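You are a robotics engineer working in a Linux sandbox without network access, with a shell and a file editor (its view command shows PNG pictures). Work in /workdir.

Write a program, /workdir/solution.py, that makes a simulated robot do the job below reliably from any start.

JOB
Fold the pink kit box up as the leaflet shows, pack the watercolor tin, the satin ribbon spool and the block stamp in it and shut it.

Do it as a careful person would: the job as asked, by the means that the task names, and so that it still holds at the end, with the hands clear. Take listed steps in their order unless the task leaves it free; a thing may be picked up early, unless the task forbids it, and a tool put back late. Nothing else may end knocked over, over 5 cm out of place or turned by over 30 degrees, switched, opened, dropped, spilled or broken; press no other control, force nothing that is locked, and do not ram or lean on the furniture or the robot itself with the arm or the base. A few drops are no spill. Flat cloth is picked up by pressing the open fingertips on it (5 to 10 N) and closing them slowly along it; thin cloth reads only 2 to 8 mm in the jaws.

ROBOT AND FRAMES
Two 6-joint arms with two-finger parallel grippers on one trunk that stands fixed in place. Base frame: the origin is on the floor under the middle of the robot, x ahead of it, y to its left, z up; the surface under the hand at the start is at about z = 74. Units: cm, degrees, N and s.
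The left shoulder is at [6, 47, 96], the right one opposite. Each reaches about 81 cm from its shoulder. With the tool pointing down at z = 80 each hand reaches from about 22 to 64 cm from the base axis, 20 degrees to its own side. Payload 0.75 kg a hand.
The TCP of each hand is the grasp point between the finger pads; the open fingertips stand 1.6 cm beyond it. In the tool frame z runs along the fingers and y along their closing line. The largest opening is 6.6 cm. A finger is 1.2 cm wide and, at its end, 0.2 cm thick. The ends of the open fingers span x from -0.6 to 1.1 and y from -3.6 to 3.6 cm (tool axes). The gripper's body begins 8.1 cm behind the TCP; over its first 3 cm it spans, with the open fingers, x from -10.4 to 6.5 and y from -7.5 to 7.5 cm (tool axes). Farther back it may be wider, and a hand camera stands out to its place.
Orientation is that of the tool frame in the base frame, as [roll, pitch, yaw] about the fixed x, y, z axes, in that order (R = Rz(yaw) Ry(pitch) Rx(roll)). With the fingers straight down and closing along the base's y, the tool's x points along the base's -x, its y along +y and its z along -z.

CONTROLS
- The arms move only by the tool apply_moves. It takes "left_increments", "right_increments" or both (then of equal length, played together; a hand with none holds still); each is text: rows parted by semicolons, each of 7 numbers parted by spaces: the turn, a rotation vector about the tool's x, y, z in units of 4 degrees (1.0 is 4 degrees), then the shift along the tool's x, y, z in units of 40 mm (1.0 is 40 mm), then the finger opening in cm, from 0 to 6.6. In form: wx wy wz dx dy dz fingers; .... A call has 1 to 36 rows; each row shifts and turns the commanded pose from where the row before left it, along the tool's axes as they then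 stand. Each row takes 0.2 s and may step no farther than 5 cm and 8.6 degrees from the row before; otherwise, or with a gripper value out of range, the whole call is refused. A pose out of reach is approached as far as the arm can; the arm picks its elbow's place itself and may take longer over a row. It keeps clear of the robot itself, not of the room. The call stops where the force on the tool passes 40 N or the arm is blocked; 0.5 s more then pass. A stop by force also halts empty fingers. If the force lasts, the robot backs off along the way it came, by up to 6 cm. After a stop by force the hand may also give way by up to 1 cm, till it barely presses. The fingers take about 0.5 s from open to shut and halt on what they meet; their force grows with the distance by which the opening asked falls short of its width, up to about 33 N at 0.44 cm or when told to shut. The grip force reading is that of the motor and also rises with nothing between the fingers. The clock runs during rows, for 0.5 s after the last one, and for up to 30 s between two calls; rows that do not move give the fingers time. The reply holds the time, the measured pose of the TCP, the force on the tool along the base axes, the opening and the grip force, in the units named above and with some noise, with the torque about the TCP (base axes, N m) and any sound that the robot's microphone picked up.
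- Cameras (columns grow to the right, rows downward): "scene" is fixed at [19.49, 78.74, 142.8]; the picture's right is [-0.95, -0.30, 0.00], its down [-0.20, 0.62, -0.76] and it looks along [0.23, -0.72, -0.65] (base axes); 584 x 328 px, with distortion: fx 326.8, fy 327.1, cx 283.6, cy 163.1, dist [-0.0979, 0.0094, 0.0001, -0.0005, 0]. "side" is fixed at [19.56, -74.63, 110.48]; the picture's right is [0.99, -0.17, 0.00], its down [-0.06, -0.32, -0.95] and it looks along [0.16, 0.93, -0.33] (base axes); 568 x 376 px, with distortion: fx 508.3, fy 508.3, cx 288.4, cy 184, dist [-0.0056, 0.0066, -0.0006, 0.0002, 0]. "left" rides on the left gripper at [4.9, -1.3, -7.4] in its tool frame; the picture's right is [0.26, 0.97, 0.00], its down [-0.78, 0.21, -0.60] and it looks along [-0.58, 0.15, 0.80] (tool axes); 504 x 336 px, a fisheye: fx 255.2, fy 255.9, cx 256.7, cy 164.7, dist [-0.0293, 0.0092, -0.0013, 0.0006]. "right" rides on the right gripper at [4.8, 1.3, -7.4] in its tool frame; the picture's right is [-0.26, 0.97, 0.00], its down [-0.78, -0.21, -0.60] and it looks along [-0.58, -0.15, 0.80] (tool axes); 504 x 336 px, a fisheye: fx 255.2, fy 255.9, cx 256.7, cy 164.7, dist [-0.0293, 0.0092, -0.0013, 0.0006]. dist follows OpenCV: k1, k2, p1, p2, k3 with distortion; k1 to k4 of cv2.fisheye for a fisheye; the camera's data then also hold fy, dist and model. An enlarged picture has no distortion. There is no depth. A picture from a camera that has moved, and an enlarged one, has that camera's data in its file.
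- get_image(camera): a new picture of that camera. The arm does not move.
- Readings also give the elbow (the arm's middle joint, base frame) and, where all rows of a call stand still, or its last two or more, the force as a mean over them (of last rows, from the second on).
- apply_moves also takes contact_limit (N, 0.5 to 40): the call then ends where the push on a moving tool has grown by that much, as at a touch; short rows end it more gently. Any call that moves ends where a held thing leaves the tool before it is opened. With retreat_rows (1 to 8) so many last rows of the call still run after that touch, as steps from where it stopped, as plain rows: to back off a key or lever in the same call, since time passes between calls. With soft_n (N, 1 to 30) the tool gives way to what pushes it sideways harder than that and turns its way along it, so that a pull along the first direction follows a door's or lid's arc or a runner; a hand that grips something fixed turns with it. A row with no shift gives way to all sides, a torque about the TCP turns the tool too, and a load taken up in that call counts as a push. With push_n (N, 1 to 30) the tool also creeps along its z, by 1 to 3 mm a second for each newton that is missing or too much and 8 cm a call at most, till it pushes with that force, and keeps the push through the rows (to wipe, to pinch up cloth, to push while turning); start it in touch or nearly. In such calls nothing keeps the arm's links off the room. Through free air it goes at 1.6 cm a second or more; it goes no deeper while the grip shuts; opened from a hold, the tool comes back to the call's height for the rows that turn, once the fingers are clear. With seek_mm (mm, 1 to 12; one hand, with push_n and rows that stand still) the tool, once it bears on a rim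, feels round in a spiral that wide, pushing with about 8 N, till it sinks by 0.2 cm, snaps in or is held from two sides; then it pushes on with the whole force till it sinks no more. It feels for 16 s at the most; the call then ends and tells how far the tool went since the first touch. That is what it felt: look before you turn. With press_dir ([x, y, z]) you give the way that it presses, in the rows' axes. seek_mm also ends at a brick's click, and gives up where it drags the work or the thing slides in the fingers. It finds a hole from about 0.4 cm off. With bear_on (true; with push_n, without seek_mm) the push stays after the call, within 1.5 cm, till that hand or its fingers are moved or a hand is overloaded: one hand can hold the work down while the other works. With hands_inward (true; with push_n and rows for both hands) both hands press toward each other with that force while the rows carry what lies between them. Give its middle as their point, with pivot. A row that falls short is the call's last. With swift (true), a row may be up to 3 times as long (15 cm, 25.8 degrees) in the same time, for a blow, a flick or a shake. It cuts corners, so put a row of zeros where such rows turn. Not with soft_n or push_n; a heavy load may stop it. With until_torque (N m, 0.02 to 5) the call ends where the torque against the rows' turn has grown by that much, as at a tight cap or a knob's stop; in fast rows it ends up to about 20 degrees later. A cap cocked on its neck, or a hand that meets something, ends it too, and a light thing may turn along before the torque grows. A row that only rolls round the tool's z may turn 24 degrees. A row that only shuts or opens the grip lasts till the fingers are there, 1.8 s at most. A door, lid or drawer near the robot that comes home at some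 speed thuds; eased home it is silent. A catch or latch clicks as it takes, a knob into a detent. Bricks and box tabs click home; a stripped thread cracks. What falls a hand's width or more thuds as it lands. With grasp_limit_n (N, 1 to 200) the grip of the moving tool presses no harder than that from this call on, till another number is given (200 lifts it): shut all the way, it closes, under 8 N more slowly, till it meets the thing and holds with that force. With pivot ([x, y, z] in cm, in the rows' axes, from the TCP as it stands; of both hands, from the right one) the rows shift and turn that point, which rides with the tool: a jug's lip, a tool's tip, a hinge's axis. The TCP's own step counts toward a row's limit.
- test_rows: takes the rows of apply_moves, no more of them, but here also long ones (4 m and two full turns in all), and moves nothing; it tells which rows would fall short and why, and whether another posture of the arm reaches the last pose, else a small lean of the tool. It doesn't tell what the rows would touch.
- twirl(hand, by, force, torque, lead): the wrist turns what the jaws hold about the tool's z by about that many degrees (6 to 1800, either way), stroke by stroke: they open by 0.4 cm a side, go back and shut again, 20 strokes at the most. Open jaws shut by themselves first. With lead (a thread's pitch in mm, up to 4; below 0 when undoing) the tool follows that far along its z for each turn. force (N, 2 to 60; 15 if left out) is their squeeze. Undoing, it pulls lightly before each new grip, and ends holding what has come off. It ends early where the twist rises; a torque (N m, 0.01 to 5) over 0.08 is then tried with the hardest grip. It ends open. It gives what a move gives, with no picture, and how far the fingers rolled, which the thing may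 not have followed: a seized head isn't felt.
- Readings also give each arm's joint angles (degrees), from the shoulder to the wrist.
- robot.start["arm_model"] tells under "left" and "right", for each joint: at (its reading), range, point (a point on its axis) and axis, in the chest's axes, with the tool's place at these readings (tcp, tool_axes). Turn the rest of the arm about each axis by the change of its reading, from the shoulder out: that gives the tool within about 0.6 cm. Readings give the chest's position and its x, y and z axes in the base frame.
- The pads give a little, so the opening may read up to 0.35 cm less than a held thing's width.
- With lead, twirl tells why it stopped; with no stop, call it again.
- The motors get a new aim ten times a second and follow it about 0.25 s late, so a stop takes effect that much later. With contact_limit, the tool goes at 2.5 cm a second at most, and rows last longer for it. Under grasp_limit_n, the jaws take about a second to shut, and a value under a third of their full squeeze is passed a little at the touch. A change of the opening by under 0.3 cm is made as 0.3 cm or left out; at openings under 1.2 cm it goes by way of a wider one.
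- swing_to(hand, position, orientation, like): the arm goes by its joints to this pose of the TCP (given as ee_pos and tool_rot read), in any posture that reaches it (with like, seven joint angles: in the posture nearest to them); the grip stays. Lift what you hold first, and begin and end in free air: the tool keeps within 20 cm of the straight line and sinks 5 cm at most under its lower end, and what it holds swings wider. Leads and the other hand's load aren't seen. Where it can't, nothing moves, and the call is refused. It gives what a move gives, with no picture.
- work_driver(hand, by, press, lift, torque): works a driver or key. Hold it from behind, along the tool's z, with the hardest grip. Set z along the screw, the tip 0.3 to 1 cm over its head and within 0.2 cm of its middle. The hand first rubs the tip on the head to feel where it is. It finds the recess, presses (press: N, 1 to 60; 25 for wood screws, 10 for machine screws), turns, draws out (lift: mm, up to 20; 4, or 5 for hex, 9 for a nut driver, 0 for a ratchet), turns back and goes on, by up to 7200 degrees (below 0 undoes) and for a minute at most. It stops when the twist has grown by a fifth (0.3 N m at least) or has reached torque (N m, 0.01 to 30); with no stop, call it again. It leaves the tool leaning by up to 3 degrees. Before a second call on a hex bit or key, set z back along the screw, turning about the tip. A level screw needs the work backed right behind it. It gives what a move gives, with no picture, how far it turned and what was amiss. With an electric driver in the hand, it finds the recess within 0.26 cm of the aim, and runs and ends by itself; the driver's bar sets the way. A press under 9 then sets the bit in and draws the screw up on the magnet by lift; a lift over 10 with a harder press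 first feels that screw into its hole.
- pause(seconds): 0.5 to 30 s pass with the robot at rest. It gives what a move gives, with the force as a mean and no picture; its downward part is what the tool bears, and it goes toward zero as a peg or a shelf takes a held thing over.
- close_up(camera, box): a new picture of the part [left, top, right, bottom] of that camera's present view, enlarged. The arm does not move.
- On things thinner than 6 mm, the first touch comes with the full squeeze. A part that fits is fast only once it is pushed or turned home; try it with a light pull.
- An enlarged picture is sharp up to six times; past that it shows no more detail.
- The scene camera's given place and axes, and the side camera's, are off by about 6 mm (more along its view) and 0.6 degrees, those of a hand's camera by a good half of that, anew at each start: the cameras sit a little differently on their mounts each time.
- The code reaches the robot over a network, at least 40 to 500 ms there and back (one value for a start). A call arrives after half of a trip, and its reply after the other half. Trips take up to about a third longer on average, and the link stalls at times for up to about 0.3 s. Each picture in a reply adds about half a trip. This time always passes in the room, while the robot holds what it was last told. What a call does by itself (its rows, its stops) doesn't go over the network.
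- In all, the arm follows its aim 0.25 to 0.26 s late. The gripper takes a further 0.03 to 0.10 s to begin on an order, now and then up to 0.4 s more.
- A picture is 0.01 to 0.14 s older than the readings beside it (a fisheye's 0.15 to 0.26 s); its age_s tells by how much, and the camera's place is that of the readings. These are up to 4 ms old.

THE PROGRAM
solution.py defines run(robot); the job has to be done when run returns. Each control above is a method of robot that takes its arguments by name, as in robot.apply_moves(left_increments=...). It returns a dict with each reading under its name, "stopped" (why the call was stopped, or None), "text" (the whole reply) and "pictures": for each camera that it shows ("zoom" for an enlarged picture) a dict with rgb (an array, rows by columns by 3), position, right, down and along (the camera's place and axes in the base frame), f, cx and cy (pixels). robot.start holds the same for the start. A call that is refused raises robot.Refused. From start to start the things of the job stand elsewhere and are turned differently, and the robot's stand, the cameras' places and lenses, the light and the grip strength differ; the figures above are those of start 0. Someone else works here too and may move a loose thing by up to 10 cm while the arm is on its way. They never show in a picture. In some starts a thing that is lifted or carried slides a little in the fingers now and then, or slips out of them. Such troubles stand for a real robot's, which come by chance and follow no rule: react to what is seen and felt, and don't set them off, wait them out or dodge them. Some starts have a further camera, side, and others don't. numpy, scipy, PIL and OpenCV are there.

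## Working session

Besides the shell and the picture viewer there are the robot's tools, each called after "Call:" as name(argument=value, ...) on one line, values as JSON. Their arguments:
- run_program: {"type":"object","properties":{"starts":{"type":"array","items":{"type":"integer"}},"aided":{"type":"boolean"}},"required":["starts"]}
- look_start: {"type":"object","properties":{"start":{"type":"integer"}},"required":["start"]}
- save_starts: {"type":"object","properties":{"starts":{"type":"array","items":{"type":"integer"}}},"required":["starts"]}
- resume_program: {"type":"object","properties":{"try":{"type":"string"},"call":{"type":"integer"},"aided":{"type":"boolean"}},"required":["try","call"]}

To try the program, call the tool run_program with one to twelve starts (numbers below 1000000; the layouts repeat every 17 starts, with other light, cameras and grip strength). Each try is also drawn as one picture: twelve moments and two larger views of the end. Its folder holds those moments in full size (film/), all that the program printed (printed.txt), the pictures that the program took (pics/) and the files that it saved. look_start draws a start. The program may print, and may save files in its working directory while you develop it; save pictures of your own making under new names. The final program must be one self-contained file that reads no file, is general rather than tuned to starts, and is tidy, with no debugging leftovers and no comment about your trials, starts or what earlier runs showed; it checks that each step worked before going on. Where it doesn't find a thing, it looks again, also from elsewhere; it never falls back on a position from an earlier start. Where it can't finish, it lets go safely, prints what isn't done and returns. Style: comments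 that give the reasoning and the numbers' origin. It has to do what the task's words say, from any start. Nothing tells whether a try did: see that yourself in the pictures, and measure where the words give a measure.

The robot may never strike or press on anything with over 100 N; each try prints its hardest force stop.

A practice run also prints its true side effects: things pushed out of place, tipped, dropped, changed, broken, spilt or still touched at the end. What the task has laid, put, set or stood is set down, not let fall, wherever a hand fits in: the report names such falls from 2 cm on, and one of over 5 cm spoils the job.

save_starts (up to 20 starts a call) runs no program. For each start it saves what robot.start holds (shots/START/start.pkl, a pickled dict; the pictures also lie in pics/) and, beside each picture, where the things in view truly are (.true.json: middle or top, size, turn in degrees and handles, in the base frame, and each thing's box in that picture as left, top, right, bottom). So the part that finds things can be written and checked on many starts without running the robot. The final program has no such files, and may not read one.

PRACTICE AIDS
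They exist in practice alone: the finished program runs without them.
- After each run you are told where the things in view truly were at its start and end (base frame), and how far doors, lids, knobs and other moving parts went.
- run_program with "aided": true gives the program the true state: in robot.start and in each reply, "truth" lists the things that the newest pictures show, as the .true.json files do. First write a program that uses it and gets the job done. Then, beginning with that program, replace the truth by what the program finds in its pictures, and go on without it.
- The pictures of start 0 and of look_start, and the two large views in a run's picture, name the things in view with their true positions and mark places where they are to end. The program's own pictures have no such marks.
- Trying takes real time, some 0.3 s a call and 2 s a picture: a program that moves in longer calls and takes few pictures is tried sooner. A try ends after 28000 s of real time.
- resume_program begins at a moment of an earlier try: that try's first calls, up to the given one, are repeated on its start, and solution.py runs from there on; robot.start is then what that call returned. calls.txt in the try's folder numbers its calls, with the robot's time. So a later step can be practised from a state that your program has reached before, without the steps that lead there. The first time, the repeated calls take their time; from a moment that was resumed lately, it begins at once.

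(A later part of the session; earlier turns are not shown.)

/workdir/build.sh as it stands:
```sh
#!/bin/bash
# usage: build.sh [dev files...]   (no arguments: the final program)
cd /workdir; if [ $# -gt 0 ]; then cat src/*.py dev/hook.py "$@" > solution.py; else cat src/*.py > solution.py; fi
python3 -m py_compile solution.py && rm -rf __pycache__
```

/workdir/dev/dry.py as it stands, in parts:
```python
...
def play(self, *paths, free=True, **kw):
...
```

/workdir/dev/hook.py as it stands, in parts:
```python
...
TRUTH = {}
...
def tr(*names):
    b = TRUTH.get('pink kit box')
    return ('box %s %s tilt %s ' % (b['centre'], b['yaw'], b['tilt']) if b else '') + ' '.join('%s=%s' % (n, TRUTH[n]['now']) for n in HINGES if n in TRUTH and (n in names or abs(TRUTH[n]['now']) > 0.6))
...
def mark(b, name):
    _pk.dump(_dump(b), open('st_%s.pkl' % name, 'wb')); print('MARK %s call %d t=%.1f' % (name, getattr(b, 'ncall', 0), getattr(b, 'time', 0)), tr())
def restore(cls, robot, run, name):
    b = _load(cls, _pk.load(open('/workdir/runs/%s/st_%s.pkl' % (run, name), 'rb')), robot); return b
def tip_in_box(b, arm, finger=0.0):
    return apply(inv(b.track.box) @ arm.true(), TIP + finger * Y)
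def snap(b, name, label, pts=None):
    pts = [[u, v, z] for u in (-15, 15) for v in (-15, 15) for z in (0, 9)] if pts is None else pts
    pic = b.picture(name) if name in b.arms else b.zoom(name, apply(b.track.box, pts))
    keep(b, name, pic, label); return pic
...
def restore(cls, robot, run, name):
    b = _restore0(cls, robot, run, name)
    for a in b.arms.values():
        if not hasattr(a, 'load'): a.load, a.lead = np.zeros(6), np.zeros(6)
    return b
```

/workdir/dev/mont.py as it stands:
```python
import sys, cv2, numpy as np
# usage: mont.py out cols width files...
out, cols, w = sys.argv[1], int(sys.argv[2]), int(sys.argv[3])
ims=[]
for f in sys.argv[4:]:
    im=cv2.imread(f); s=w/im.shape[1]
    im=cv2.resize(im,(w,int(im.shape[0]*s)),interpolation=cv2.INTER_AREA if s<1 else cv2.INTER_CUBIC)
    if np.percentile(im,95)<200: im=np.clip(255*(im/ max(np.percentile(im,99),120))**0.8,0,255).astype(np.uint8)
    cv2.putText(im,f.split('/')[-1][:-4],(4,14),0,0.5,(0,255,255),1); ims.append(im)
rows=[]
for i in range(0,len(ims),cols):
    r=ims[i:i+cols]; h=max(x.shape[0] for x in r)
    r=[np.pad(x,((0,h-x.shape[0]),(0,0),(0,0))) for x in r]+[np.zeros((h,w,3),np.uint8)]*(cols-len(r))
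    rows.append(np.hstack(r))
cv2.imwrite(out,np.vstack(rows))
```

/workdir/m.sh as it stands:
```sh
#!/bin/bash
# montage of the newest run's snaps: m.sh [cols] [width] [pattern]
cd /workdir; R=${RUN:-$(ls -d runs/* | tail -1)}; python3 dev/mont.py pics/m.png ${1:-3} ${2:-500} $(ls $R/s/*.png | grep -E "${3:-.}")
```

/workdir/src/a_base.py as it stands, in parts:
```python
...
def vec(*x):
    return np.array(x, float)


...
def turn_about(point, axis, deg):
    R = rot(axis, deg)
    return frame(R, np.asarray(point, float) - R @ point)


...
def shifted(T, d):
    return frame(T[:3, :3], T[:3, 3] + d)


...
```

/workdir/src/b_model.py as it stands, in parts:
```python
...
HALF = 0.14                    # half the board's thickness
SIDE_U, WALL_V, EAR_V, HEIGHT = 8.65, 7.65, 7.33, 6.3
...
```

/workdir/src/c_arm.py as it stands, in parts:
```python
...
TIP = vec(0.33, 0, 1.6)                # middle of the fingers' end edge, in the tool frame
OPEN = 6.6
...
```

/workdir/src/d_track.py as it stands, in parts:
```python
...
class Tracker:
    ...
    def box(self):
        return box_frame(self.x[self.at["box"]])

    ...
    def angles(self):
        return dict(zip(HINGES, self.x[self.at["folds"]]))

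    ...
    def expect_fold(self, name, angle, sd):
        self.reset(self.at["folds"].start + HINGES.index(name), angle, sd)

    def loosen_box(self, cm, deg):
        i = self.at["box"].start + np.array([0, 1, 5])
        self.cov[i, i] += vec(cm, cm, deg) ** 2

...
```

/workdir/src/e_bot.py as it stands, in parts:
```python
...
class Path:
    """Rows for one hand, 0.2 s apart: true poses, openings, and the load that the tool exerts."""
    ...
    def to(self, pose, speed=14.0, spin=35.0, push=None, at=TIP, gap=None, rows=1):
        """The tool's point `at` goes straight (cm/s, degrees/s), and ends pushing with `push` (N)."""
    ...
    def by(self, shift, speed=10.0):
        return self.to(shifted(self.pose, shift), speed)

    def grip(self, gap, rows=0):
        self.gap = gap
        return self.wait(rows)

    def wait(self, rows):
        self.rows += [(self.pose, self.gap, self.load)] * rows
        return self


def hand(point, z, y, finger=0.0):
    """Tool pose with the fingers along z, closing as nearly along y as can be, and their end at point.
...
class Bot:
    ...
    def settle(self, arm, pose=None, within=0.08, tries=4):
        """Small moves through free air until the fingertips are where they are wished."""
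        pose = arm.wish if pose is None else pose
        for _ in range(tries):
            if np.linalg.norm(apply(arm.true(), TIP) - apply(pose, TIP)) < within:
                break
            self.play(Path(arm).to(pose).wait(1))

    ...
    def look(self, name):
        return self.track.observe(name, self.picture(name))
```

Call:
resume_program(try="013_start5", call=18, aided=true)

```text
start 5: the program ran to its end; ended at 71 s after 28 calls; force stops 0; side effects: kit box is still touched; picture: runs/015_start5/film.png
truly, at the start (base frame, cm): pink kit box middle [38.0, 11.0, 74.1], turned 1.0 degrees; watercolor tin middle [38.4, -21.9, 74.8], turned 172.0 degrees; pink kit box inside top [38.0, 11.2, 74.3], turned 1.0 degrees; satin ribbon spool middle [53.6, -11.0, 74.8], turned -19.0 degrees; block stamp middle [56.0, -22.8, 74.8], turned -151.0 degrees; pink kit box inner wall middle [38.3, -6.8, 74.1], turned to -0.0 degrees (shut 90.0, open 0.0); pink kit box left side middle [26.2, 10.8, 74.1], turned to -0.0 degrees (shut 90.0, open 0.0); pink kit box wall top middle [38.3, -3.3, 74.1], turned to -0.0 degrees (shut 90.0, open 0.0); pink kit box left front ear middle [26.4, 0.5, 74.1], turned to -0.0 degrees (shut 90.0, open 0.0); pink kit box front wall middle [38.2, 0.2, 74.1], turned to -0.0 degrees (shut 90.0, open 0.0); pink kit box left back ear middle [26.0, 21.0, 74.1], turned to 0.0 degrees (shut 90.0, open 0.0); pink kit box back wall middle [37.8, 21.8, 74.1], turned to -0.0 degrees (shut 90.0, open 0.0); pink kit box right front ear middle [50.0, 1.0, 74.1], turned to -0.0 degrees (shut 90.0, open 0.0); pink kit box right side middle [49.8, 11.2, 74.1], turned to -0.0 degrees (shut 90.0, open 0.0); pink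 kit box left lid wing middle [27.0, 32.3, 74.1], turned to 0.0 degrees (shut 90.0, open 0.0); pink kit box right back ear middle [49.6, 21.5, 74.1], turned to 0.0 degrees (shut 90.0, open 0.0)
truly, at the end (base frame, cm): pink kit box middle [36.6, 11.0, 74.1], turned 2.0 degrees; watercolor tin middle [38.4, -21.9, 74.8], turned 172.0 degrees; pink kit box inside top [36.6, 11.2, 74.3], turned 2.0 degrees; satin ribbon spool middle [53.6, -11.0, 74.8], turned -19.0 degrees; block stamp middle [56.0, -22.8, 74.8], turned -151.0 degrees; pink kit box front wall middle [37.1, 0.2, 74.2], turned to 0.0 degrees (shut 90.0, open 0.0); pink kit box right side middle [48.5, 11.5, 74.2], turned to 0.0 degrees (shut 90.0, open 0.0); pink kit box wall top middle [37.2, -3.3, 74.2], turned to 0.0 degrees (shut 90.0, open 0.0); pink kit box right back ear middle [48.0, 21.7, 74.2], turned to 0.0 degrees (shut 90.0, open 0.0); pink kit box back wall middle [36.2, 21.8, 74.1], turned to 0.0 degrees (shut 90.0, open 0.0); pink kit box left side middle [24.8, 10.5, 74.2], turned to 0.0 degrees (shut 90.0, open 0.0); pink kit box left front ear middle [25.3, 0.3, 74.2], turned to 0.0 degrees (shut 90.0, open 0.0); pink kit box right front ear middle [48.8, 1.2, 74.2], turned to 0.1 degrees (shut 90.0, open 0.0); pink kit box inner wall middle [37.4, -6.7, 74.2], turned to 0.0 degrees (shut 90.0, open 0.0); pink kit box left back ear middle [24.4, 20.8, 74.2], turned to 0.0 degrees (shut 90.0, open 0.0); pink kit box lid middle [35.8, 32.1, 74.1], turned to -0.0 degrees (shut 90.0, open 0.0)
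truly, parts that move: pink kit box inner wall turns from 90 (shut) to 0 (open) degrees: -0 at the start, -0 to -0 on the way, 0 at the end; pink kit box left side turns from 90 (shut) to 0 (open) degrees: -0 at the start, -0 to -0 on the way, 0 at the end; pink kit box wall top turns from 90 (shut) to 0 (open) degrees: -0 at the start, -0 to -0 on the way, 0 at the end; pink kit box left front ear turns from 90 (shut) to 0 (open) degrees: -0 at the start, -0 to -0 on the way, 0 at the end; pink kit box front wall turns from 90 (shut) to 0 (open) degrees: -0 at the start, -0 to -0 on the way, 0 at the end; pink kit box left back ear turns from 90 (shut) to 0 (open) degrees: 0 at the start, 0 to 0 on the way, 0 at the end; pink kit box back wall turns from 90 (shut) to 0 (open) degrees: -0 at the start, -0 to -0 on the way, 0 at the end; pink kit box right front ear turns from 90 (shut) to 0 (open) degrees: -0 at the start, -0 to 0.1 on the way, 0.1 at the end
shut in [8.97 0.2  0.31] out [14.81  0.22  0.06] gap 5.84 box [37.9, 11.0, 74.1] 1.0 tilt 0 sideR=0.0
rolled in [8.75 0.57 0.35] out [13.38  0.55  3.28] gap 5.48 box [37.6, 11.1, 74.1] 2.0 tilt 0 sideR=0.0
(np.float64(0.9885057471264368), 86) -0.6269823933790089
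free in [8.98 0.45 3.69] out [15.53  0.39  2.86] gap 6.6 box [37.6, 11.2, 74.2] 2.0 tilt 0 sideR=0.0
shut in [8.61 0.7  0.3 ] out [14.45  0.72  0.03] gap 5.84 box [37.2, 11.3, 74.1] 2.0 tilt 0 sideR=0.0
rolled in [7.1  1.61 0.35] out [11.94  1.38  3.03] gap 5.54 box [35.8, 12.1, 74.1] 2.0 tilt 0 sideR=0.0
(np.float64(0.9871794871794872), 78) -0.4296515416325835
free in [10.04  0.06  4.35] out [16.61  0.01  4.07] gap 6.57 box [36.5, 11.3, 74.2] 2.0 tilt 0 sideR=0.0
MARK half call 30 t=47.5 box [36.5, 11.3, 74.2] 2.0 tilt 0 
held in [9.07 2.98 0.32] out [15.66  3.13  0.4 ] gap 6.6 box [36.7, 11.1, 74.1] 2.0 tilt 0 sideR=0.0
90 in [1.11 2.85 3.59] out [7.67 2.63 3.43] gap 6.57 box [36.7, 11.0, 74.1] 2.0 tilt 0 sideR=0.0
95 in [0.87 2.83 3.66] out [7.43 2.62 3.5 ] gap 6.57 box [36.7, 11.0, 74.1] 2.0 tilt 0 sideR=0.0
  free in [4.01 3.16 3.24] out [10.58  3.05  3.14] gap 6.57 box [36.7, 11.0, 74.1] 2.0 tilt 0 sideR=0.0
105 in [0.51 2.72 4.76] out [7.08 2.58 4.7 ] gap 6.57 box [36.7, 11.0, 74.1] 2.0 tilt 0 sideR=0.0
  free in [3.7  2.96 4.54] out [10.27  2.96  4.51] gap 6.57 box [36.7, 11.0, 74.1] 2.0 tilt 0 sideR=0.0
112 in [-0.01  2.61  4.77] out [6.56 2.46 4.73] gap 6.57 box [36.7, 11.0, 74.1] 2.0 tilt 0 sideR=0.0
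  free in [2.94 3.07 4.55] out [9.51 3.1  4.55] gap 6.57 box [36.7, 11.0, 74.1] 2.0 tilt 0 sideR=0.0
118 in [-0.49  2.57  4.76] out [6.08 2.42 4.73] gap 6.57 box [36.6, 11.0, 74.1] 2.0 tilt 0 sideR=0.0
  free in [2.52 2.99 4.51] out [9.09 2.98 4.51] gap 6.57 box [36.6, 11.0, 74.1] 2.0 tilt 0 sideR=0.0
MARK sideR call 46 t=70.9 box [36.6, 11.0, 74.1] 2.0 tilt 0
```

```bash
cd /workdir && ./m.sh 4 480
```

```text
(no output)
```

View /workdir/pics/m.png

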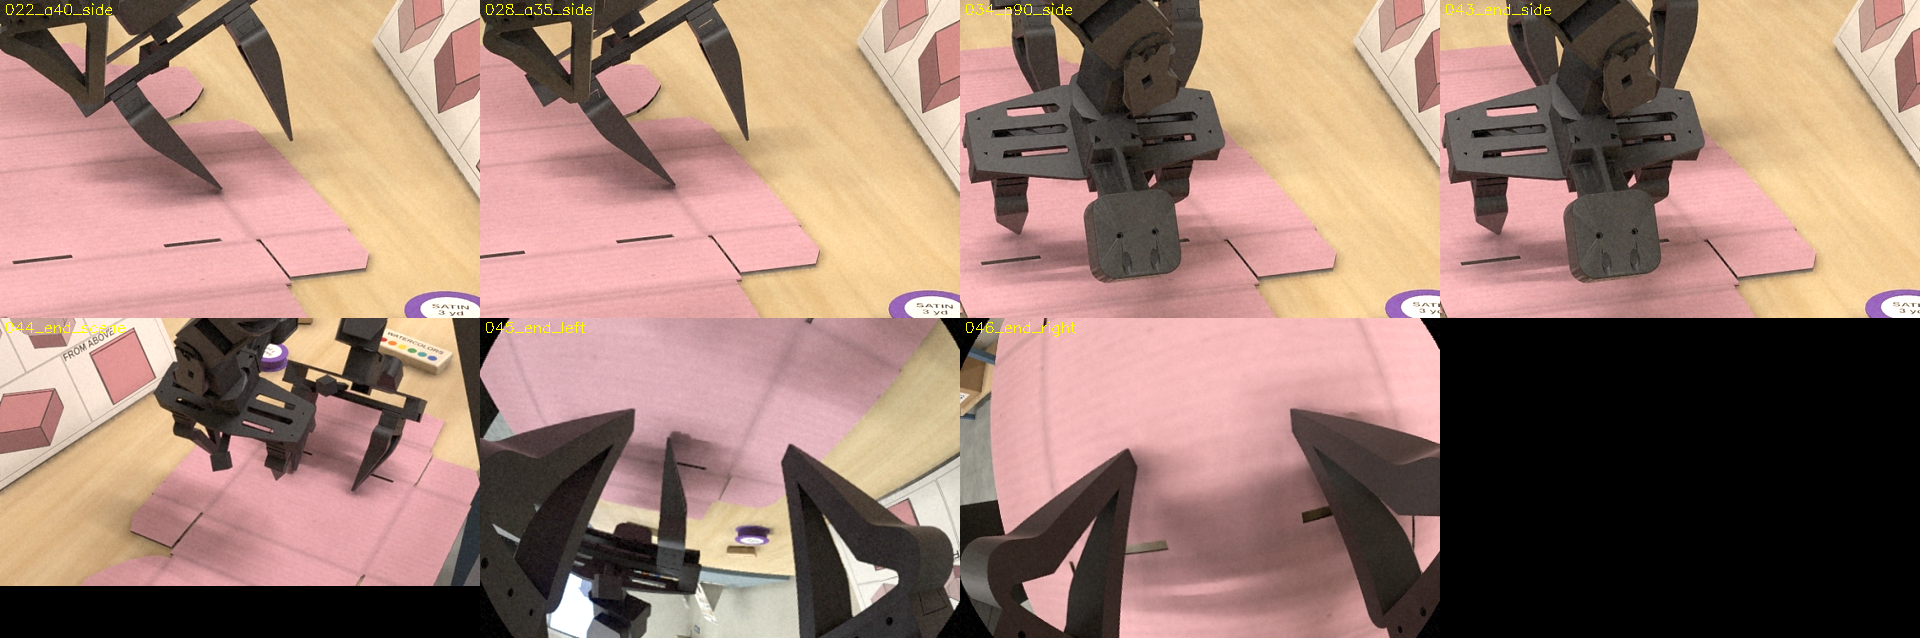

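```bash
cd /workdir && cat > dev/x4.py <<'E'
def run(robot):
    b = restore(Bot, robot, '013_start5', 'over')
    L, R = b.left, b.right
    dry = 'DRY' in globals()
    def inner(gap): return TIP - gap / 2 * Y
    def now(): return 0 if dry else TRUTH['sideR']['now']
    for lean, g, N, u, ys in ((0, 5.9, 14, 0.1, 1), (0, 5.7, 18, 0.1, 1), (0, 5.4, 18, 0.1, 1), (0, 5.7, 10, 0.1, 1), (-0.15, 5.7, 18, 0.1, 1), (-0.3, 5.7, 18, 0.1, 1), (-0.45, 5.7, 18, 0.1, 1),
                           (0, 5.9, 14, 0.1, 1), (0, 5.7, 18, 0.1, 1), (-0.3, 5.7, 18, 0.1, 1), (-0.3, 5.4, 22, 0.1, 1)):
        def pinch(th, gap, dz=0):
            T = hand(vec(SIDE_U + u, 0, HALF + 0.48 * abs(lean) / np.hypot(1, lean) + dz), vec(0, lean, -1), ys * X, -ys * gap / 2)
            return b.track.box @ turn_about((SIDE_U, 0, HALF), -Y, th - 2.6) @ T
        b.play(Path(L).to(pinch(0, OPEN, 1.5), 4).to(pinch(0, OPEN, 0.6), 4).wait(1))
        b.track.loosen_box(0.4, 1); b.track.expect_fold('sideR', 0, 0.5); b.look('left')
        b.settle(L, pinch(0, OPEN, 0.5), tries=2)
        p = Path(L).to(pinch(0, OPEN), 1.5).to(pinch(0, OPEN), push=-N * Z, at=TIP - 1.0 * Y, rows=3).wait(1)
        b.play(p, free=False)
        o0 = tip_in_box(b, L, L.opening / 2); i0 = tip_in_box(b, L, -L.opening / 2)
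        b.play(Path(L).to(pinch(0, g), push=-N * Z, at=TIP - 1.0 * Y, gap=g, rows=2).wait(3), free=False)
        g0 = L.opening; o1 = tip_in_box(b, L, L.opening / 2)
        p = Path(L)
        for t in (4.5, 9, 13.5, 18): p.to(pinch(t, g), push=-N * Z, at=inner(g))
        b.play(p, free=False); a1, g1 = now(), L.opening
        d = tip_in_box(b, L, 3) - tip_in_box(b, L, -3)
        b.play(Path(L).wait(8), free=False); a2, g2 = now(), L.opening
        print('lean %.2f g %.1f N %d: in %s out %s -> %s gap %.2f | hand %.1f panel %.1f gap %.2f | later %.1f gap %.2f' % (lean, g, N, i0, o0, o1, g0, np.degrees(np.arctan2(d[2], d[0])) + 2.6, a1, g1, a2, g2), tr())
        p = Path(L)
        for t in (13.5, 9, 4.5, 0): p.to(pinch(t, g), push=-N * Z * t / 18, at=inner(g))
        b.play(p.to(pinch(0, OPEN, 0.2), gap=OPEN, rows=2).wait(1).by(1.5 * Z))
E
./build.sh dev/x4.py && python3 dev/dry.py
```

```text
dry ok: 77 moves, 143 s
```

Call:
resume_program(try="013_start5", call=18, aided=true)

```text
start 5: the program ran to its end; ended at 169 s after 98 calls; force stops 0; side effects: none; picture: runs/016_start5/film.png
truly, at the start (base frame, cm): pink kit box middle [38.0, 11.0, 74.1], turned 1.0 degrees; watercolor tin middle [38.4, -21.9, 74.8], turned 172.0 degrees; pink kit box inside top [38.0, 11.2, 74.3], turned 1.0 degrees; satin ribbon spool middle [53.6, -11.0, 74.8], turned -19.0 degrees; block stamp middle [56.0, -22.8, 74.8], turned -151.0 degrees; pink kit box inner wall middle [38.3, -6.8, 74.1], turned to -0.0 degrees (shut 90.0, open 0.0); pink kit box left side middle [26.2, 10.8, 74.1], turned to -0.0 degrees (shut 90.0, open 0.0); pink kit box wall top middle [38.3, -3.3, 74.1], turned to -0.0 degrees (shut 90.0, open 0.0); pink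 kit box left front ear middle [26.4, 0.5, 74.1], turned to -0.0 degrees (shut 90.0, open 0.0); pink kit box front wall middle [38.2, 0.2, 74.1], turned to -0.0 degrees (shut 90.0, open 0.0); pink kit box left back ear middle [26.0, 21.0, 74.1], turned to 0.0 degrees (shut 90.0, open 0.0); pink kit box back wall middle [37.8, 21.8, 74.1], turned to -0.0 degrees (shut 90.0, open 0.0); pink kit box right front ear middle [50.0, 1.0, 74.1], turned to -0.0 degrees (shut 90.0, open 0.0); pink kit box right side middle [49.8, 11.2, 74.1], turned to -0.0 degrees (shut 90.0, open 0.0); pink kit box left lid wing middle [27.0, 32.3, 74.1], turned to 0.0 degrees (shut 90.0, open 0.0); pink kit box right back ear middle [49.6, 21.5, 74.1], turned to 0.0 degrees (shut 90.0, open 0.0)
truly, at the end (base frame, cm): pink kit box middle [37.1, 11.2, 74.2], turned 4.0 degrees; watercolor tin middle [38.4, -21.9, 74.8], turned 172.0 degrees; pink kit box inside top [37.1, 11.4, 74.3], turned 4.0 degrees; satin ribbon spool middle [53.6, -11.0, 74.8], turned -19.0 degrees; block stamp middle [56.0, -22.8, 74.8], turned -151.0 degrees; pink kit box right side middle [48.8, 12.1, 74.6], turned to 7.5 degrees (shut 90.0, open 0.0); pink kit box right back ear middle [48.0, 22.4, 74.6], turned to 0.0 degrees (shut 90.0, open 0.0); pink kit box right front ear middle [49.6, 1.9, 74.6], turned to 0.0 degrees (shut 90.0, open 0.0); pink kit box back wall middle [36.3, 22.0, 74.2], turned to -0.0 degrees (shut 90.0, open 0.0); pink kit box front wall middle [37.9, 0.4, 74.2], turned to 0.2 degrees (shut 90.0, open 0.0); pink kit box wall top middle [38.2, -3.0, 74.2], turned to 0.0 degrees (shut 90.0, open 0.0); pink kit box inner wall middle [38.4, -6.5, 74.2], turned to 0.0 degrees (shut 90.0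, open 0.0); pink kit box right lid wing middle [46.0, 33.5, 74.2], turned to 0.6 degrees (shut 90.0, open 0.0); box leaflet middle [73.5, 17.0, 87.3], turned -97.0 degrees; pink kit box left front ear middle [26.1, 0.1, 74.2], turned to 0.0 degrees (shut 90.0, open 0.0); pink kit box left side middle [25.3, 10.4, 74.2], turned to 0.0 degrees (shut 90.0, open 0.0)
truly, parts that move: pink kit box inner wall turns from 90 (shut) to 0 (open) degrees: -0 at the start, -0 to -0 on the way, 0 at the end; pink kit box left side turns from 90 (shut) to 0 (open) degrees: -0 at the start, -0 to -0 on the way, 0 at the end; pink kit box wall top turns from 90 (shut) to 0 (open) degrees: -0 at the start, -0 to -0 on the way, 0 at the end; pink kit box left front ear turns from 90 (shut) to 0 (open) degrees: -0 at the start, -0 to -0 on the way, 0 at the end; pink kit box front wall turns from 90 (shut) to 0 (open) degrees: -0 at the start, -0 to 0.6 on the way, 0.2 at the end; pink kit box left back ear turns from 90 (shut) to 0 (open) degrees: 0 at the start, 0 to 0 on the way, 0 at the end; pink kit box back wall turns from 90 (shut) to 0 (open) degrees: -0 at the start, -0 to 0.7 on the way, -0 at the end; pink kit box right front ear turns from 90 (shut) to 0 (open) degrees: -0 at the start, -0 to -0 on the way, 0 at the end
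lean 0.00 g 5.9 N 14: in [8.79 0.03 0.03] out [15.38  0.02 -0.25] -> [14.94  0.02 -0.22] gap 6.07 | hand 17.9 panel 17.8 gap 6.07 | later 17.9 gap 6.04 box [38.0, 11.0, 74.1] 1.0 tilt 0 sideR=17.9
lean 0.00 g 5.7 N 18: in [8.65 0.15 0.02] out [15.21  0.14 -0.29] -> [14.95  0.11 -0.24] gap 6.04 | hand 17.7 panel 20.9 gap 6.04 | later 21.1 gap 6.01 box [38.1, 10.9, 74.1] 2.0 tilt 0 sideR=21.1
lean 0.00 g 5.4 N 18: in [ 8.82 -0.11  0.06] out [15.42 -0.1  -0.25] -> [14.73  0.01 -0.15] gap 5.61 | hand 17.6 panel 18.7 gap 5.61 | later 18.9 gap 5.61 box [38.1, 10.9, 74.1] 2.0 tilt 0 sideR=18.9
lean 0.00 g 5.7 N 10: in [8.67 0.12 0.03] out [15.19  0.14 -0.3 ] -> [14.89  0.09 -0.28] gap 6.01 | hand 17.4 panel 22.7 gap 6.01 | later 23.0 gap 5.97 box [37.9, 10.9, 74.1] 1.0 tilt 0 sideR=23.0
lean -0.15 g 5.7 N 18: in [8.7  0.09 0.11] out [15.26  0.09 -0.21] -> [14.82  0.12 -0.15] gap 5.97 | hand 17.2 panel 22.2 gap 5.87 | later 22.4 gap 5.87 box [37.9, 11.0, 74.1] 2.0 tilt 0 sideR=22.4
lean -0.30 g 5.7 N 18: in [8.88 0.1  0.22] out [15.44  0.17 -0.07] -> [14.87  0.15 -0.05] gap 5.81 | hand 17.4 panel 17.5 gap 5.81 | later 17.6 gap 5.81 box [37.8, 11.0, 74.1] 2.0 tilt 0 sideR=17.6
lean -0.45 g 5.7 N 18: in [8.82 0.02 0.31] out [15.38  0.09 -0.02] -> [14.73  0.3   0.  ] gap 5.84 | hand 17.0 panel 20.2 gap 5.81 | later 20.4 gap 5.81 box [37.6, 11.1, 74.1] 3.0 tilt 0 sideR=20.4
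lean 0.00 g 5.9 N 14: in [8.85 0.14 0.01] out [15.45  0.14 -0.28] -> [14.87  0.11 -0.28] gap 5.91 | hand 17.6 panel 6.5 gap 5.84 | later 6.5 gap 5.84 box [37.7, 11.0, 74.1] 3.0 tilt 0 sideR=6.5
lean 0.00 g 5.7 N 18: in [ 8.9   0.05 -0.02] out [15.49  0.05 -0.29] -> [14.84  0.01 -0.25] gap 5.87 | hand 17.6 panel 17.9 gap 5.87 | later 18.0 gap 5.87 box [37.9, 10.9, 74.1] 3.0 tilt 0 sideR=18.0
lean -0.30 g 5.7 N 18: in [8.64 0.07 0.18] out [15.24  0.02 -0.13] -> [14.58  0.33 -0.08] gap 5.84 | hand 17.2 panel 23.9 gap 5.84 | later 24.0 gap 5.84 box [37.5, 11.1, 74.1] 4.0 tilt 0 sideR=24.0
lean -0.30 g 5.4 N 22: in [8.75 0.15 0.2 ] out [15.34  0.16 -0.14] -> [14.68  0.44 -0.05] gap 5.64 | hand 17.2 panel 20.2 gap 5.61 | later 20.3 gap 5.61 box [37.3, 11.1, 74.1] 5.0 tilt 0 sideR=20.3
```

```bash
cd /workdir
cat > dev/x5.py <<'E'
def run(robot):
    b = restore(Bot, robot, '013_start5', 'over')
    L, R = b.left, b.right
    dry = 'DRY' in globals()
    def H(p, z, y, f=0): return b.track.box @ hand(vec(*p), vec(*z), vec(*y), f)
    def pinch(th, gap, dz=0, lean=0, u=-0.05):
        T = hand(vec(SIDE_U + u, 0, HALF + dz), vec(0, lean, -1), X, -gap / 2)
        return b.track.box @ turn_about((SIDE_U, 0, HALF), -Y, th - 2.6) @ T
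    def inner(gap): return TIP - gap / 2 * Y
    pts = [[u, v, z] for u in (-2, 18) for v in (-13, 13) for z in (0, 8)]
    def say(l):
        print(l, 'in', tip_in_box(b, L, -L.opening / 2), 'out', tip_in_box(b, L, L.opening / 2), 'gap', L.opening, tr('sideR'))
    N, g, top = 15, 6.0, 40
    b.play(Path(L).to(pinch(0, OPEN, 1.5), 4).to(pinch(0, OPEN, 0.6), 4).wait(1))
    b.look('left'); b.settle(L, pinch(0, OPEN, 0.5), tries=2)
    b.play(Path(L).to(pinch(0, OPEN), 1.5).to(pinch(0, OPEN), push=-N * Z, at=TIP - 1.0 * Y, rows=3).wait(1), free=False)
    say('down')
    b.play(Path(L).grip(0).to(pinch(0, g), push=-N * Z, at=TIP - 1.0 * Y, rows=3).wait(2), free=False, grasp_limit_n=10)
    say('shut')
    p = Path(L)
    for t in np.arange(0, top + 0.1, 5)[1:]:
        p.to(pinch(t, g), push=-N * Z, at=inner(g))
    b.play(p.wait(4), free=False); say('rolled')
    b.play(Path(L).grip(OPEN).to(pinch(top, OPEN), rows=3).wait(1).to(pinch(top, OPEN, 3)).to(pinch(0, OPEN, 5)).wait(1), grasp_limit_n=200)
    th = 20 if dry else TRUTH['sideR']['now']
    b.track.loosen_box(0.4, 1); b.track.expect_fold('sideR', th, 3)
    print(b.look('left'), b.track.angles['sideR']); say('free')
    mark(b, 'half')
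    if th < 10: return
    hold = H((0, -3, HALF + 0.25), (0, 0.7, -1), (-1, 0, 0))
    def at(th, r, below):
        return H((SIDE_U + r * np.cos(np.radians(th)), 3, r * np.sin(np.radians(th)) - below), (0, -0.3, -1), (1, 0, 0), 3.3)
    b.play(Path(R).to(shifted(hold, 3 * Z)).to(shifted(hold, 0.4 * Z), 4).wait(1), Path(L).to(shifted(at(th, 6.8, 1.6), 3 * Z)).to(at(th, 6.8, 1.6)).wait(1))
    b.play(Path(R).to(hold, 1.5).to(hold, push=-15 * Z, rows=3).wait(1), free=False)
    say('held')
    p = Path(L)
    for t in np.arange(th, 90.1, 6):
        p.to(at(t, 6.3, 1.6), push=-b.track.box[:3, 0] * (4 if t < 60 else 2), at=TIP + 3.3 * Y)
    b.play(p.wait(1), free=False); say('90')
    snap(b, 'side', 'p90', pts)
    for top in (95, 105, 112, 118):
        def over(t): return H((SIDE_U + 0.14 + 4.5 / np.tan(np.radians(t)), 3, 4.5), (0, -0.3, -1), (1, 0, 0), 3.3)
        b.play(Path(L).to(over(top), 3, push=-b.track.box[:3, 0] * 2, at=TIP + 3.3 * Y).wait(1), free=False); say(top)
        b.play(Path(L).to(over(top - 35), 4).wait(1)); say('  free')
        if not dry and TRUTH['sideR']['now'] > 86: break
    b.play(Path(L).by(8 * Z).wait(10), Path(R).by(0.3 * Z, 1).by(9 * Z)); say('end')
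    snap(b, 'side', 'end', pts); snap(b, 'scene', 'end', pts); snap(b, 'left', 'end'); snap(b, 'right', 'end')
    mark(b, 'sideR')
E
./build.sh dev/x5.py && python3 dev/dry.py
```

```text
dry ok: 18 moves, 43 s
```

Call:
resume_program(try="013_start5", call=18, aided=true)

```text
start 5: the program ran to its end; ended at 40 s after 9 calls; force stops 0; side effects: none; picture: runs/017_start5/film.png
truly, at the start (base frame, cm): pink kit box middle [38.0, 11.0, 74.1], turned 1.0 degrees; watercolor tin middle [38.4, -21.9, 74.8], turned 172.0 degrees; pink kit box inside top [38.0, 11.2, 74.3], turned 1.0 degrees; satin ribbon spool middle [53.6, -11.0, 74.8], turned -19.0 degrees; block stamp middle [56.0, -22.8, 74.8], turned -151.0 degrees; pink kit box inner wall middle [38.3, -6.8, 74.1], turned to -0.0 degrees (shut 90.0, open 0.0); pink kit box left side middle [26.2, 10.8, 74.1], turned to -0.0 degrees (shut 90.0, open 0.0); pink kit box wall top middle [38.3, -3.3, 74.1], turned to -0.0 degrees (shut 90.0, open 0.0); pink kit box left front ear middle [26.4, 0.5, 74.1], turned to -0.0 degrees (shut 90.0, open 0.0); pink kit box front wall middle [38.2, 0.2, 74.1], turned to -0.0 degrees (shut 90.0, open 0.0); pink kit box left back ear middle [26.0, 21.0, 74.1], turned to 0.0 degrees (shut 90.0, open 0.0); pink kit box back wall middle [37.8, 21.8, 74.1], turned to -0.0 degrees (shut 90.0, open 0.0); pink kit box right front ear middle [50.0, 1.0, 74.1], turned to -0.0 degrees (shut 90.0, open 0.0); pink kit box right side middle [49.8, 11.2, 74.1], turned to -0.0 degrees (shut 90.0, open 0.0); pink kit box left lid wing middle [27.0, 32.3, 74.1], turned to 0.0 degrees (shut 90.0, open 0.0); pink kit box right back ear middle [49.6, 21.5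, 74.1], turned to 0.0 degrees (shut 90.0, open 0.0)
truly, at the end (base frame, cm): pink kit box middle [37.7, 11.1, 74.2], turned 1.0 degrees; watercolor tin middle [38.4, -21.9, 74.8], turned 172.0 degrees; pink kit box inside top [37.7, 11.2, 74.3], turned 1.0 degrees; satin ribbon spool middle [53.6, -11.0, 74.8], turned -19.0 degrees; block stamp middle [56.0, -22.8, 74.8], turned -151.0 degrees; pink kit box right side middle [49.5, 11.3, 74.2], turned to 0.1 degrees (shut 90.0, open 0.0); pink kit box right front ear middle [49.8, 1.1, 74.2], turned to 0.0 degrees (shut 90.0, open 0.0); pink kit box right back ear middle [49.3, 21.6, 74.2], turned to 0.0 degrees (shut 90.0, open 0.0); pink kit box front wall middle [38.0, 0.2, 74.2], turned to 0.0 degrees (shut 90.0, open 0.0); pink kit box back wall middle [37.5, 21.9, 74.2], turned to -0.0 degrees (shut 90.0, open 0.0); pink kit box wall top middle [38.1, -3.3, 74.2], turned to -0.0 degrees (shut 90.0, open 0.0); pink kit box inner wall middle [38.1, -6.7, 74.2], turned to -0.0 degrees (shut 90.0, open 0.0); pink kit box right lid wing middle [47.8, 32.8, 74.2], turned to 0.0 degrees (shut 90.0, open 0.0); box leaflet middle [73.5, 17.0, 87.3], turned -97.0 degrees; pink kit box left front ear middle [26.2, 0.5, 74.2], turned to 0.0 degrees (shut 90.0, open 0.0); pink kit box left side middle [25.9, 10.8, 74.2], turned to 0.0 degrees (shut 90.0, open 0.0)
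truly, parts that move: pink kit box inner wall turns from 90 (shut) to 0 (open) degrees: -0 at the start, -0 to -0 on the way, -0 at the end; pink kit box left side turns from 90 (shut) to 0 (open) degrees: -0 at the start, -0 to -0 on the way, 0 at the end; pink kit box wall top turns from 90 (shut) to 0 (open) degrees: -0 at the start, -0 to -0 on the way, -0 at the end; pink kit box left front ear turns from 90 (shut) to 0 (open) degrees: -0 at the start, -0 to -0 on the way, 0 at the end; pink kit box front wall turns from 90 (shut) to 0 (open) degrees: -0 at the start, -0 to -0 on the way, 0 at the end; pink kit box left back ear turns from 90 (shut) to 0 (open) degrees: 0 at the start, 0 to 0 on the way, 0 at the end; pink kit box back wall turns from 90 (shut) to 0 (open) degrees: -0 at the start, -0 to -0 on the way, -0 at the end; pink kit box right front ear turns from 90 (shut) to 0 (open) degrees: -0 at the start, -0 to -0 on the way, 0 at the end
down in [8.62 0.17 0.09] out [15.21  0.17 -0.22] gap 6.6 box [38.0, 11.0, 74.1] 1.0 tilt 0 sideR=0.0
shut in [8.67 0.16 0.07] out [14.97  0.16 -0.19] gap 6.3 box [38.0, 11.0, 74.1] 1.0 tilt 0 sideR=0.2
rolled in [9.29 0.3  0.3 ] out [11.55  0.32  1.98] gap 2.81 box [38.1, 11.0, 74.2] 2.0 tilt 0 sideR=0.1
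(np.float64(1.0), 83) -0.6959084662760917
free in [9.03 0.33 5.2 ] out [15.62  0.37  4.91] gap 6.6 box [37.7, 11.1, 74.2] 1.0 tilt 0 sideR=0.1
MARK half call 27 t=40.2 box [37.7, 11.1, 74.2] 1.0 tilt 0
```

```bash
cd /workdir && ./m.sh 3 560
```

```text
ls: cannot access 'runs/017_start5/s/*.png': No such file or directory
Traceback (most recent call last):
  File "/workdir/dev/mont.py", line 15, in <module>
    cv2.imwrite(out,np.vstack(rows))
                    ~~~~~~~~~^^^^^^
ValueError: need at least one array to concatenate
```

View /workdir/pics/m.png

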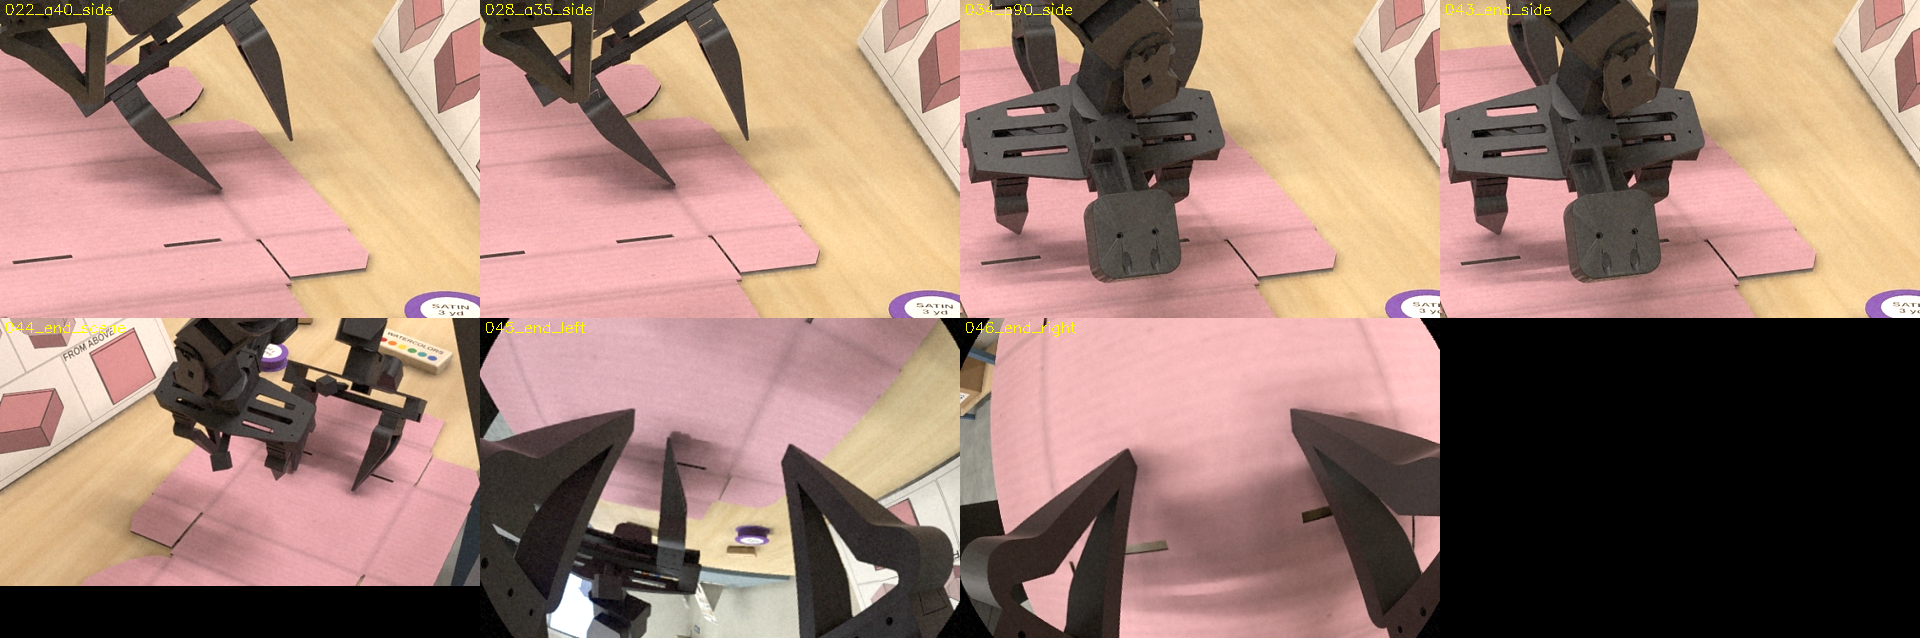

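```bash
cd /workdir && sed -i 's/N, g, top = 15, 6.0, 40/N, g, top = 15, 5.95, 40/; s/Path(L).grip(0).to/Path(L).grip(5.6).to/; s/, grasp_limit_n=10)/)/; s/, grasp_limit_n=200)/)/' dev/x5.py && ./build.sh dev/x5.py && python3 dev/dry.py; cat > m.sh <<'E'
#!/bin/bash
# montage of the newest run's snaps: m.sh [cols] [width] [pattern]
cd /workdir; R=${RUN:-$(ls -d runs/* | tail -1)}; rm -f pics/m.png; F=$(ls $R/s/*.png 2>/dev/null | grep -E "${3:-.}"); [ -z "$F" ] && { echo none; exit; }; python3 dev/mont.py pics/m.png ${1:-3} ${2:-500} $F
E
```

```text
dry ok: 18 moves, 43 s
```

Call:
resume_program(try="013_start5", call=18, aided=true)

```text
start 5: the program ran to its end; ended at 69 s after 26 calls; force stops 0; side effects: none; picture: runs/018_start5/film.png
truly, at the start (base frame, cm): pink kit box middle [38.0, 11.0, 74.1], turned 1.0 degrees; watercolor tin middle [38.4, -21.9, 74.8], turned 172.0 degrees; pink kit box inside top [38.0, 11.2, 74.3], turned 1.0 degrees; satin ribbon spool middle [53.6, -11.0, 74.8], turned -19.0 degrees; block stamp middle [56.0, -22.8, 74.8], turned -151.0 degrees; pink kit box inner wall middle [38.3, -6.8, 74.1], turned to -0.0 degrees (shut 90.0, open 0.0); pink kit box left side middle [26.2, 10.8, 74.1], turned to -0.0 degrees (shut 90.0, open 0.0); pink kit box wall top middle [38.3, -3.3, 74.1], turned to -0.0 degrees (shut 90.0, open 0.0); pink kit box left front ear middle [26.4, 0.5, 74.1], turned to -0.0 degrees (shut 90.0, open 0.0); pink kit box front wall middle [38.2, 0.2, 74.1], turned to -0.0 degrees (shut 90.0, open 0.0); pink kit box left back ear middle [26.0, 21.0, 74.1], turned to 0.0 degrees (shut 90.0, open 0.0); pink kit box back wall middle [37.8, 21.8, 74.1], turned to -0.0 degrees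 (shut 90.0, open 0.0); pink kit box right front ear middle [50.0, 1.0, 74.1], turned to -0.0 degrees (shut 90.0, open 0.0); pink kit box right side middle [49.8, 11.2, 74.1], turned to -0.0 degrees (shut 90.0, open 0.0); pink kit box left lid wing middle [27.0, 32.3, 74.1], turned to 0.0 degrees (shut 90.0, open 0.0); pink kit box right back ear middle [49.6, 21.5, 74.1], turned to 0.0 degrees (shut 90.0, open 0.0)
truly, at the end (base frame, cm): pink kit box middle [37.4, 10.7, 74.2], turned 3.0 degrees; watercolor tin middle [38.4, -21.9, 74.8], turned 172.0 degrees; pink kit box inside top [37.4, 10.9, 74.3], turned 3.0 degrees; satin ribbon spool middle [53.6, -11.0, 74.8], turned -19.0 degrees; block stamp middle [56.0, -22.8, 74.8], turned -151.0 degrees; pink kit box right side middle [47.8, 11.2, 76.8], turned to 57.5 degrees (shut 90.0, open 0.0); pink kit box front wall middle [38.0, -0.1, 74.2], turned to 0.0 degrees (shut 90.0, open 0.0); pink kit box right back ear middle [47.3, 21.5, 76.8], turned to 0.2 degrees (shut 90.0, open 0.0); pink kit box right front ear middle [48.3, 1.0, 76.8], turned to 0.1 degrees (shut 90.0, open 0.0); pink kit box wall top middle [38.1, -3.6, 74.2], turned to -0.0 degrees (shut 90.0, open 0.0); pink kit box left side middle [25.6, 10.1, 74.2], turned to 0.0 degrees (shut 90.0, open 0.0); pink kit box back wall middle [36.9, 21.5, 74.2], turned to -0.0 degrees (shut 90.0, open 0.0); pink kit box left front ear middle [26.2, -0.1, 74.2], turned to 0.0 degrees (shut 90.0, open 0.0); pink kit box inner wall middle [38.3, -7.0, 74.2], turned to -0.0 degrees (shut 90.0, open 0.0); pink kit box left back ear middle [25.2, 20.4, 74.2], turned to 0.0 degrees (shut 90.0, open 0.0); pink kit box right lid wing middle [47.0, 32.7, 74.2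], turned to 0.0 degrees (shut 90.0, open 0.0)
truly, parts that move: pink kit box inner wall turns from 90 (shut) to 0 (open) degrees: -0 at the start, -0 to -0 on the way, -0 at the end; pink kit box left side turns from 90 (shut) to 0 (open) degrees: -0 at the start, -0 to -0 on the way, 0 at the end; pink kit box wall top turns from 90 (shut) to 0 (open) degrees: -0 at the start, -0 to -0 on the way, -0 at the end; pink kit box left front ear turns from 90 (shut) to 0 (open) degrees: -0 at the start, -0 to -0 on the way, 0 at the end; pink kit box front wall turns from 90 (shut) to 0 (open) degrees: -0 at the start, -0 to -0 on the way, 0 at the end; pink kit box left back ear turns from 90 (shut) to 0 (open) degrees: 0 at the start, 0 to 0 on the way, 0 at the end; pink kit box back wall turns from 90 (shut) to 0 (open) degrees: -0 at the start, -0 to -0 on the way, -0 at the end; pink kit box right front ear turns from 90 (shut) to 0 (open) degrees: -0 at the start, -0 to 0.1 on the way, 0.1 at the end
down in [8.61 0.04 0.07] out [15.21  0.05 -0.22] gap 6.6 box [38.0, 11.0, 74.1] 1.0 tilt 0 sideR=0.0
shut in [8.95 0.02 0.06] out [14.85  0.03 -0.16] gap 5.91 box [38.0, 11.0, 74.1] 1.0 tilt 0 sideR=0.6
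rolled in [8.81 0.12 0.27] out [13.44  0.2   3.83] gap 5.84 box [37.8, 11.0, 74.1] 2.0 tilt 0 sideR=39.6
(np.float64(1.0), 81) 14.538694373172898
free in [8.92 0.18 5.16] out [15.51  0.17  4.88] gap 6.6 box [37.7, 11.0, 74.2] 2.0 tilt 0 sideR=15.1
MARK half call 27 t=40.3 box [37.7, 11.0, 74.2] 2.0 tilt 0 sideR=15.1
held in [8.97 2.54 0.37] out [15.57  2.48  0.37] gap 6.6 box [37.7, 10.9, 74.1] 2.0 tilt 0 sideR=12.7
90 in [2.15 2.99 4.85] out [8.75 2.96 4.87] gap 6.6 box [37.5, 10.7, 74.1] 3.0 tilt 0 sideR=85.8
95 in [1.63 3.02 4.72] out [8.23 3.   4.72] gap 6.6 box [37.5, 10.7, 74.1] 3.0 tilt 0 sideR=90.5
  free in [4.63 3.15 4.09] out [11.23  3.15  4.09] gap 6.6 box [37.5, 10.7, 74.1] 3.0 tilt 0 sideR=61.3
105 in [1.09 3.07 4.81] out [7.69 3.1  4.79] gap 6.6 box [37.5, 10.7, 74.1] 3.0 tilt 0 sideR=96.9
  free in [3.69 3.   4.46] out [10.29  2.98  4.47] gap 6.6 box [37.5, 10.7, 74.1] 3.0 tilt 0 sideR=70.8
112 in [0.27 2.99 4.67] out [6.87 2.99 4.64] gap 6.6 box [37.5, 10.7, 74.1] 3.0 tilt 0 sideR=106.6
  free in [3.25 3.02 4.55] out [9.85 3.01 4.56] gap 6.6 box [37.5, 10.7, 74.1] 3.0 tilt 0 sideR=74.9
118 in [-0.16  3.07  4.63] out [6.44 3.09 4.59] gap 6.6 box [37.5, 10.7, 74.1] 3.0 tilt 0 sideR=111.6
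  free in [2.67 3.01 4.43] out [9.27 3.03 4.43] gap 6.6 box [37.5, 10.7, 74.1] 3.0 tilt 0 sideR=80.2
end in [ 3.04  3.07 12.75] out [ 9.64  3.09 12.74] gap 6.6 box [37.4, 10.7, 74.2] 3.0 tilt 0 sideR=57.5
MARK sideR call 44 t=68.2 box [37.4, 10.7, 74.2] 3.0 tilt 0 sideR=57.5
```

```bash
cd /workdir && ./m.sh 3 560
```

```text
(no output)
```

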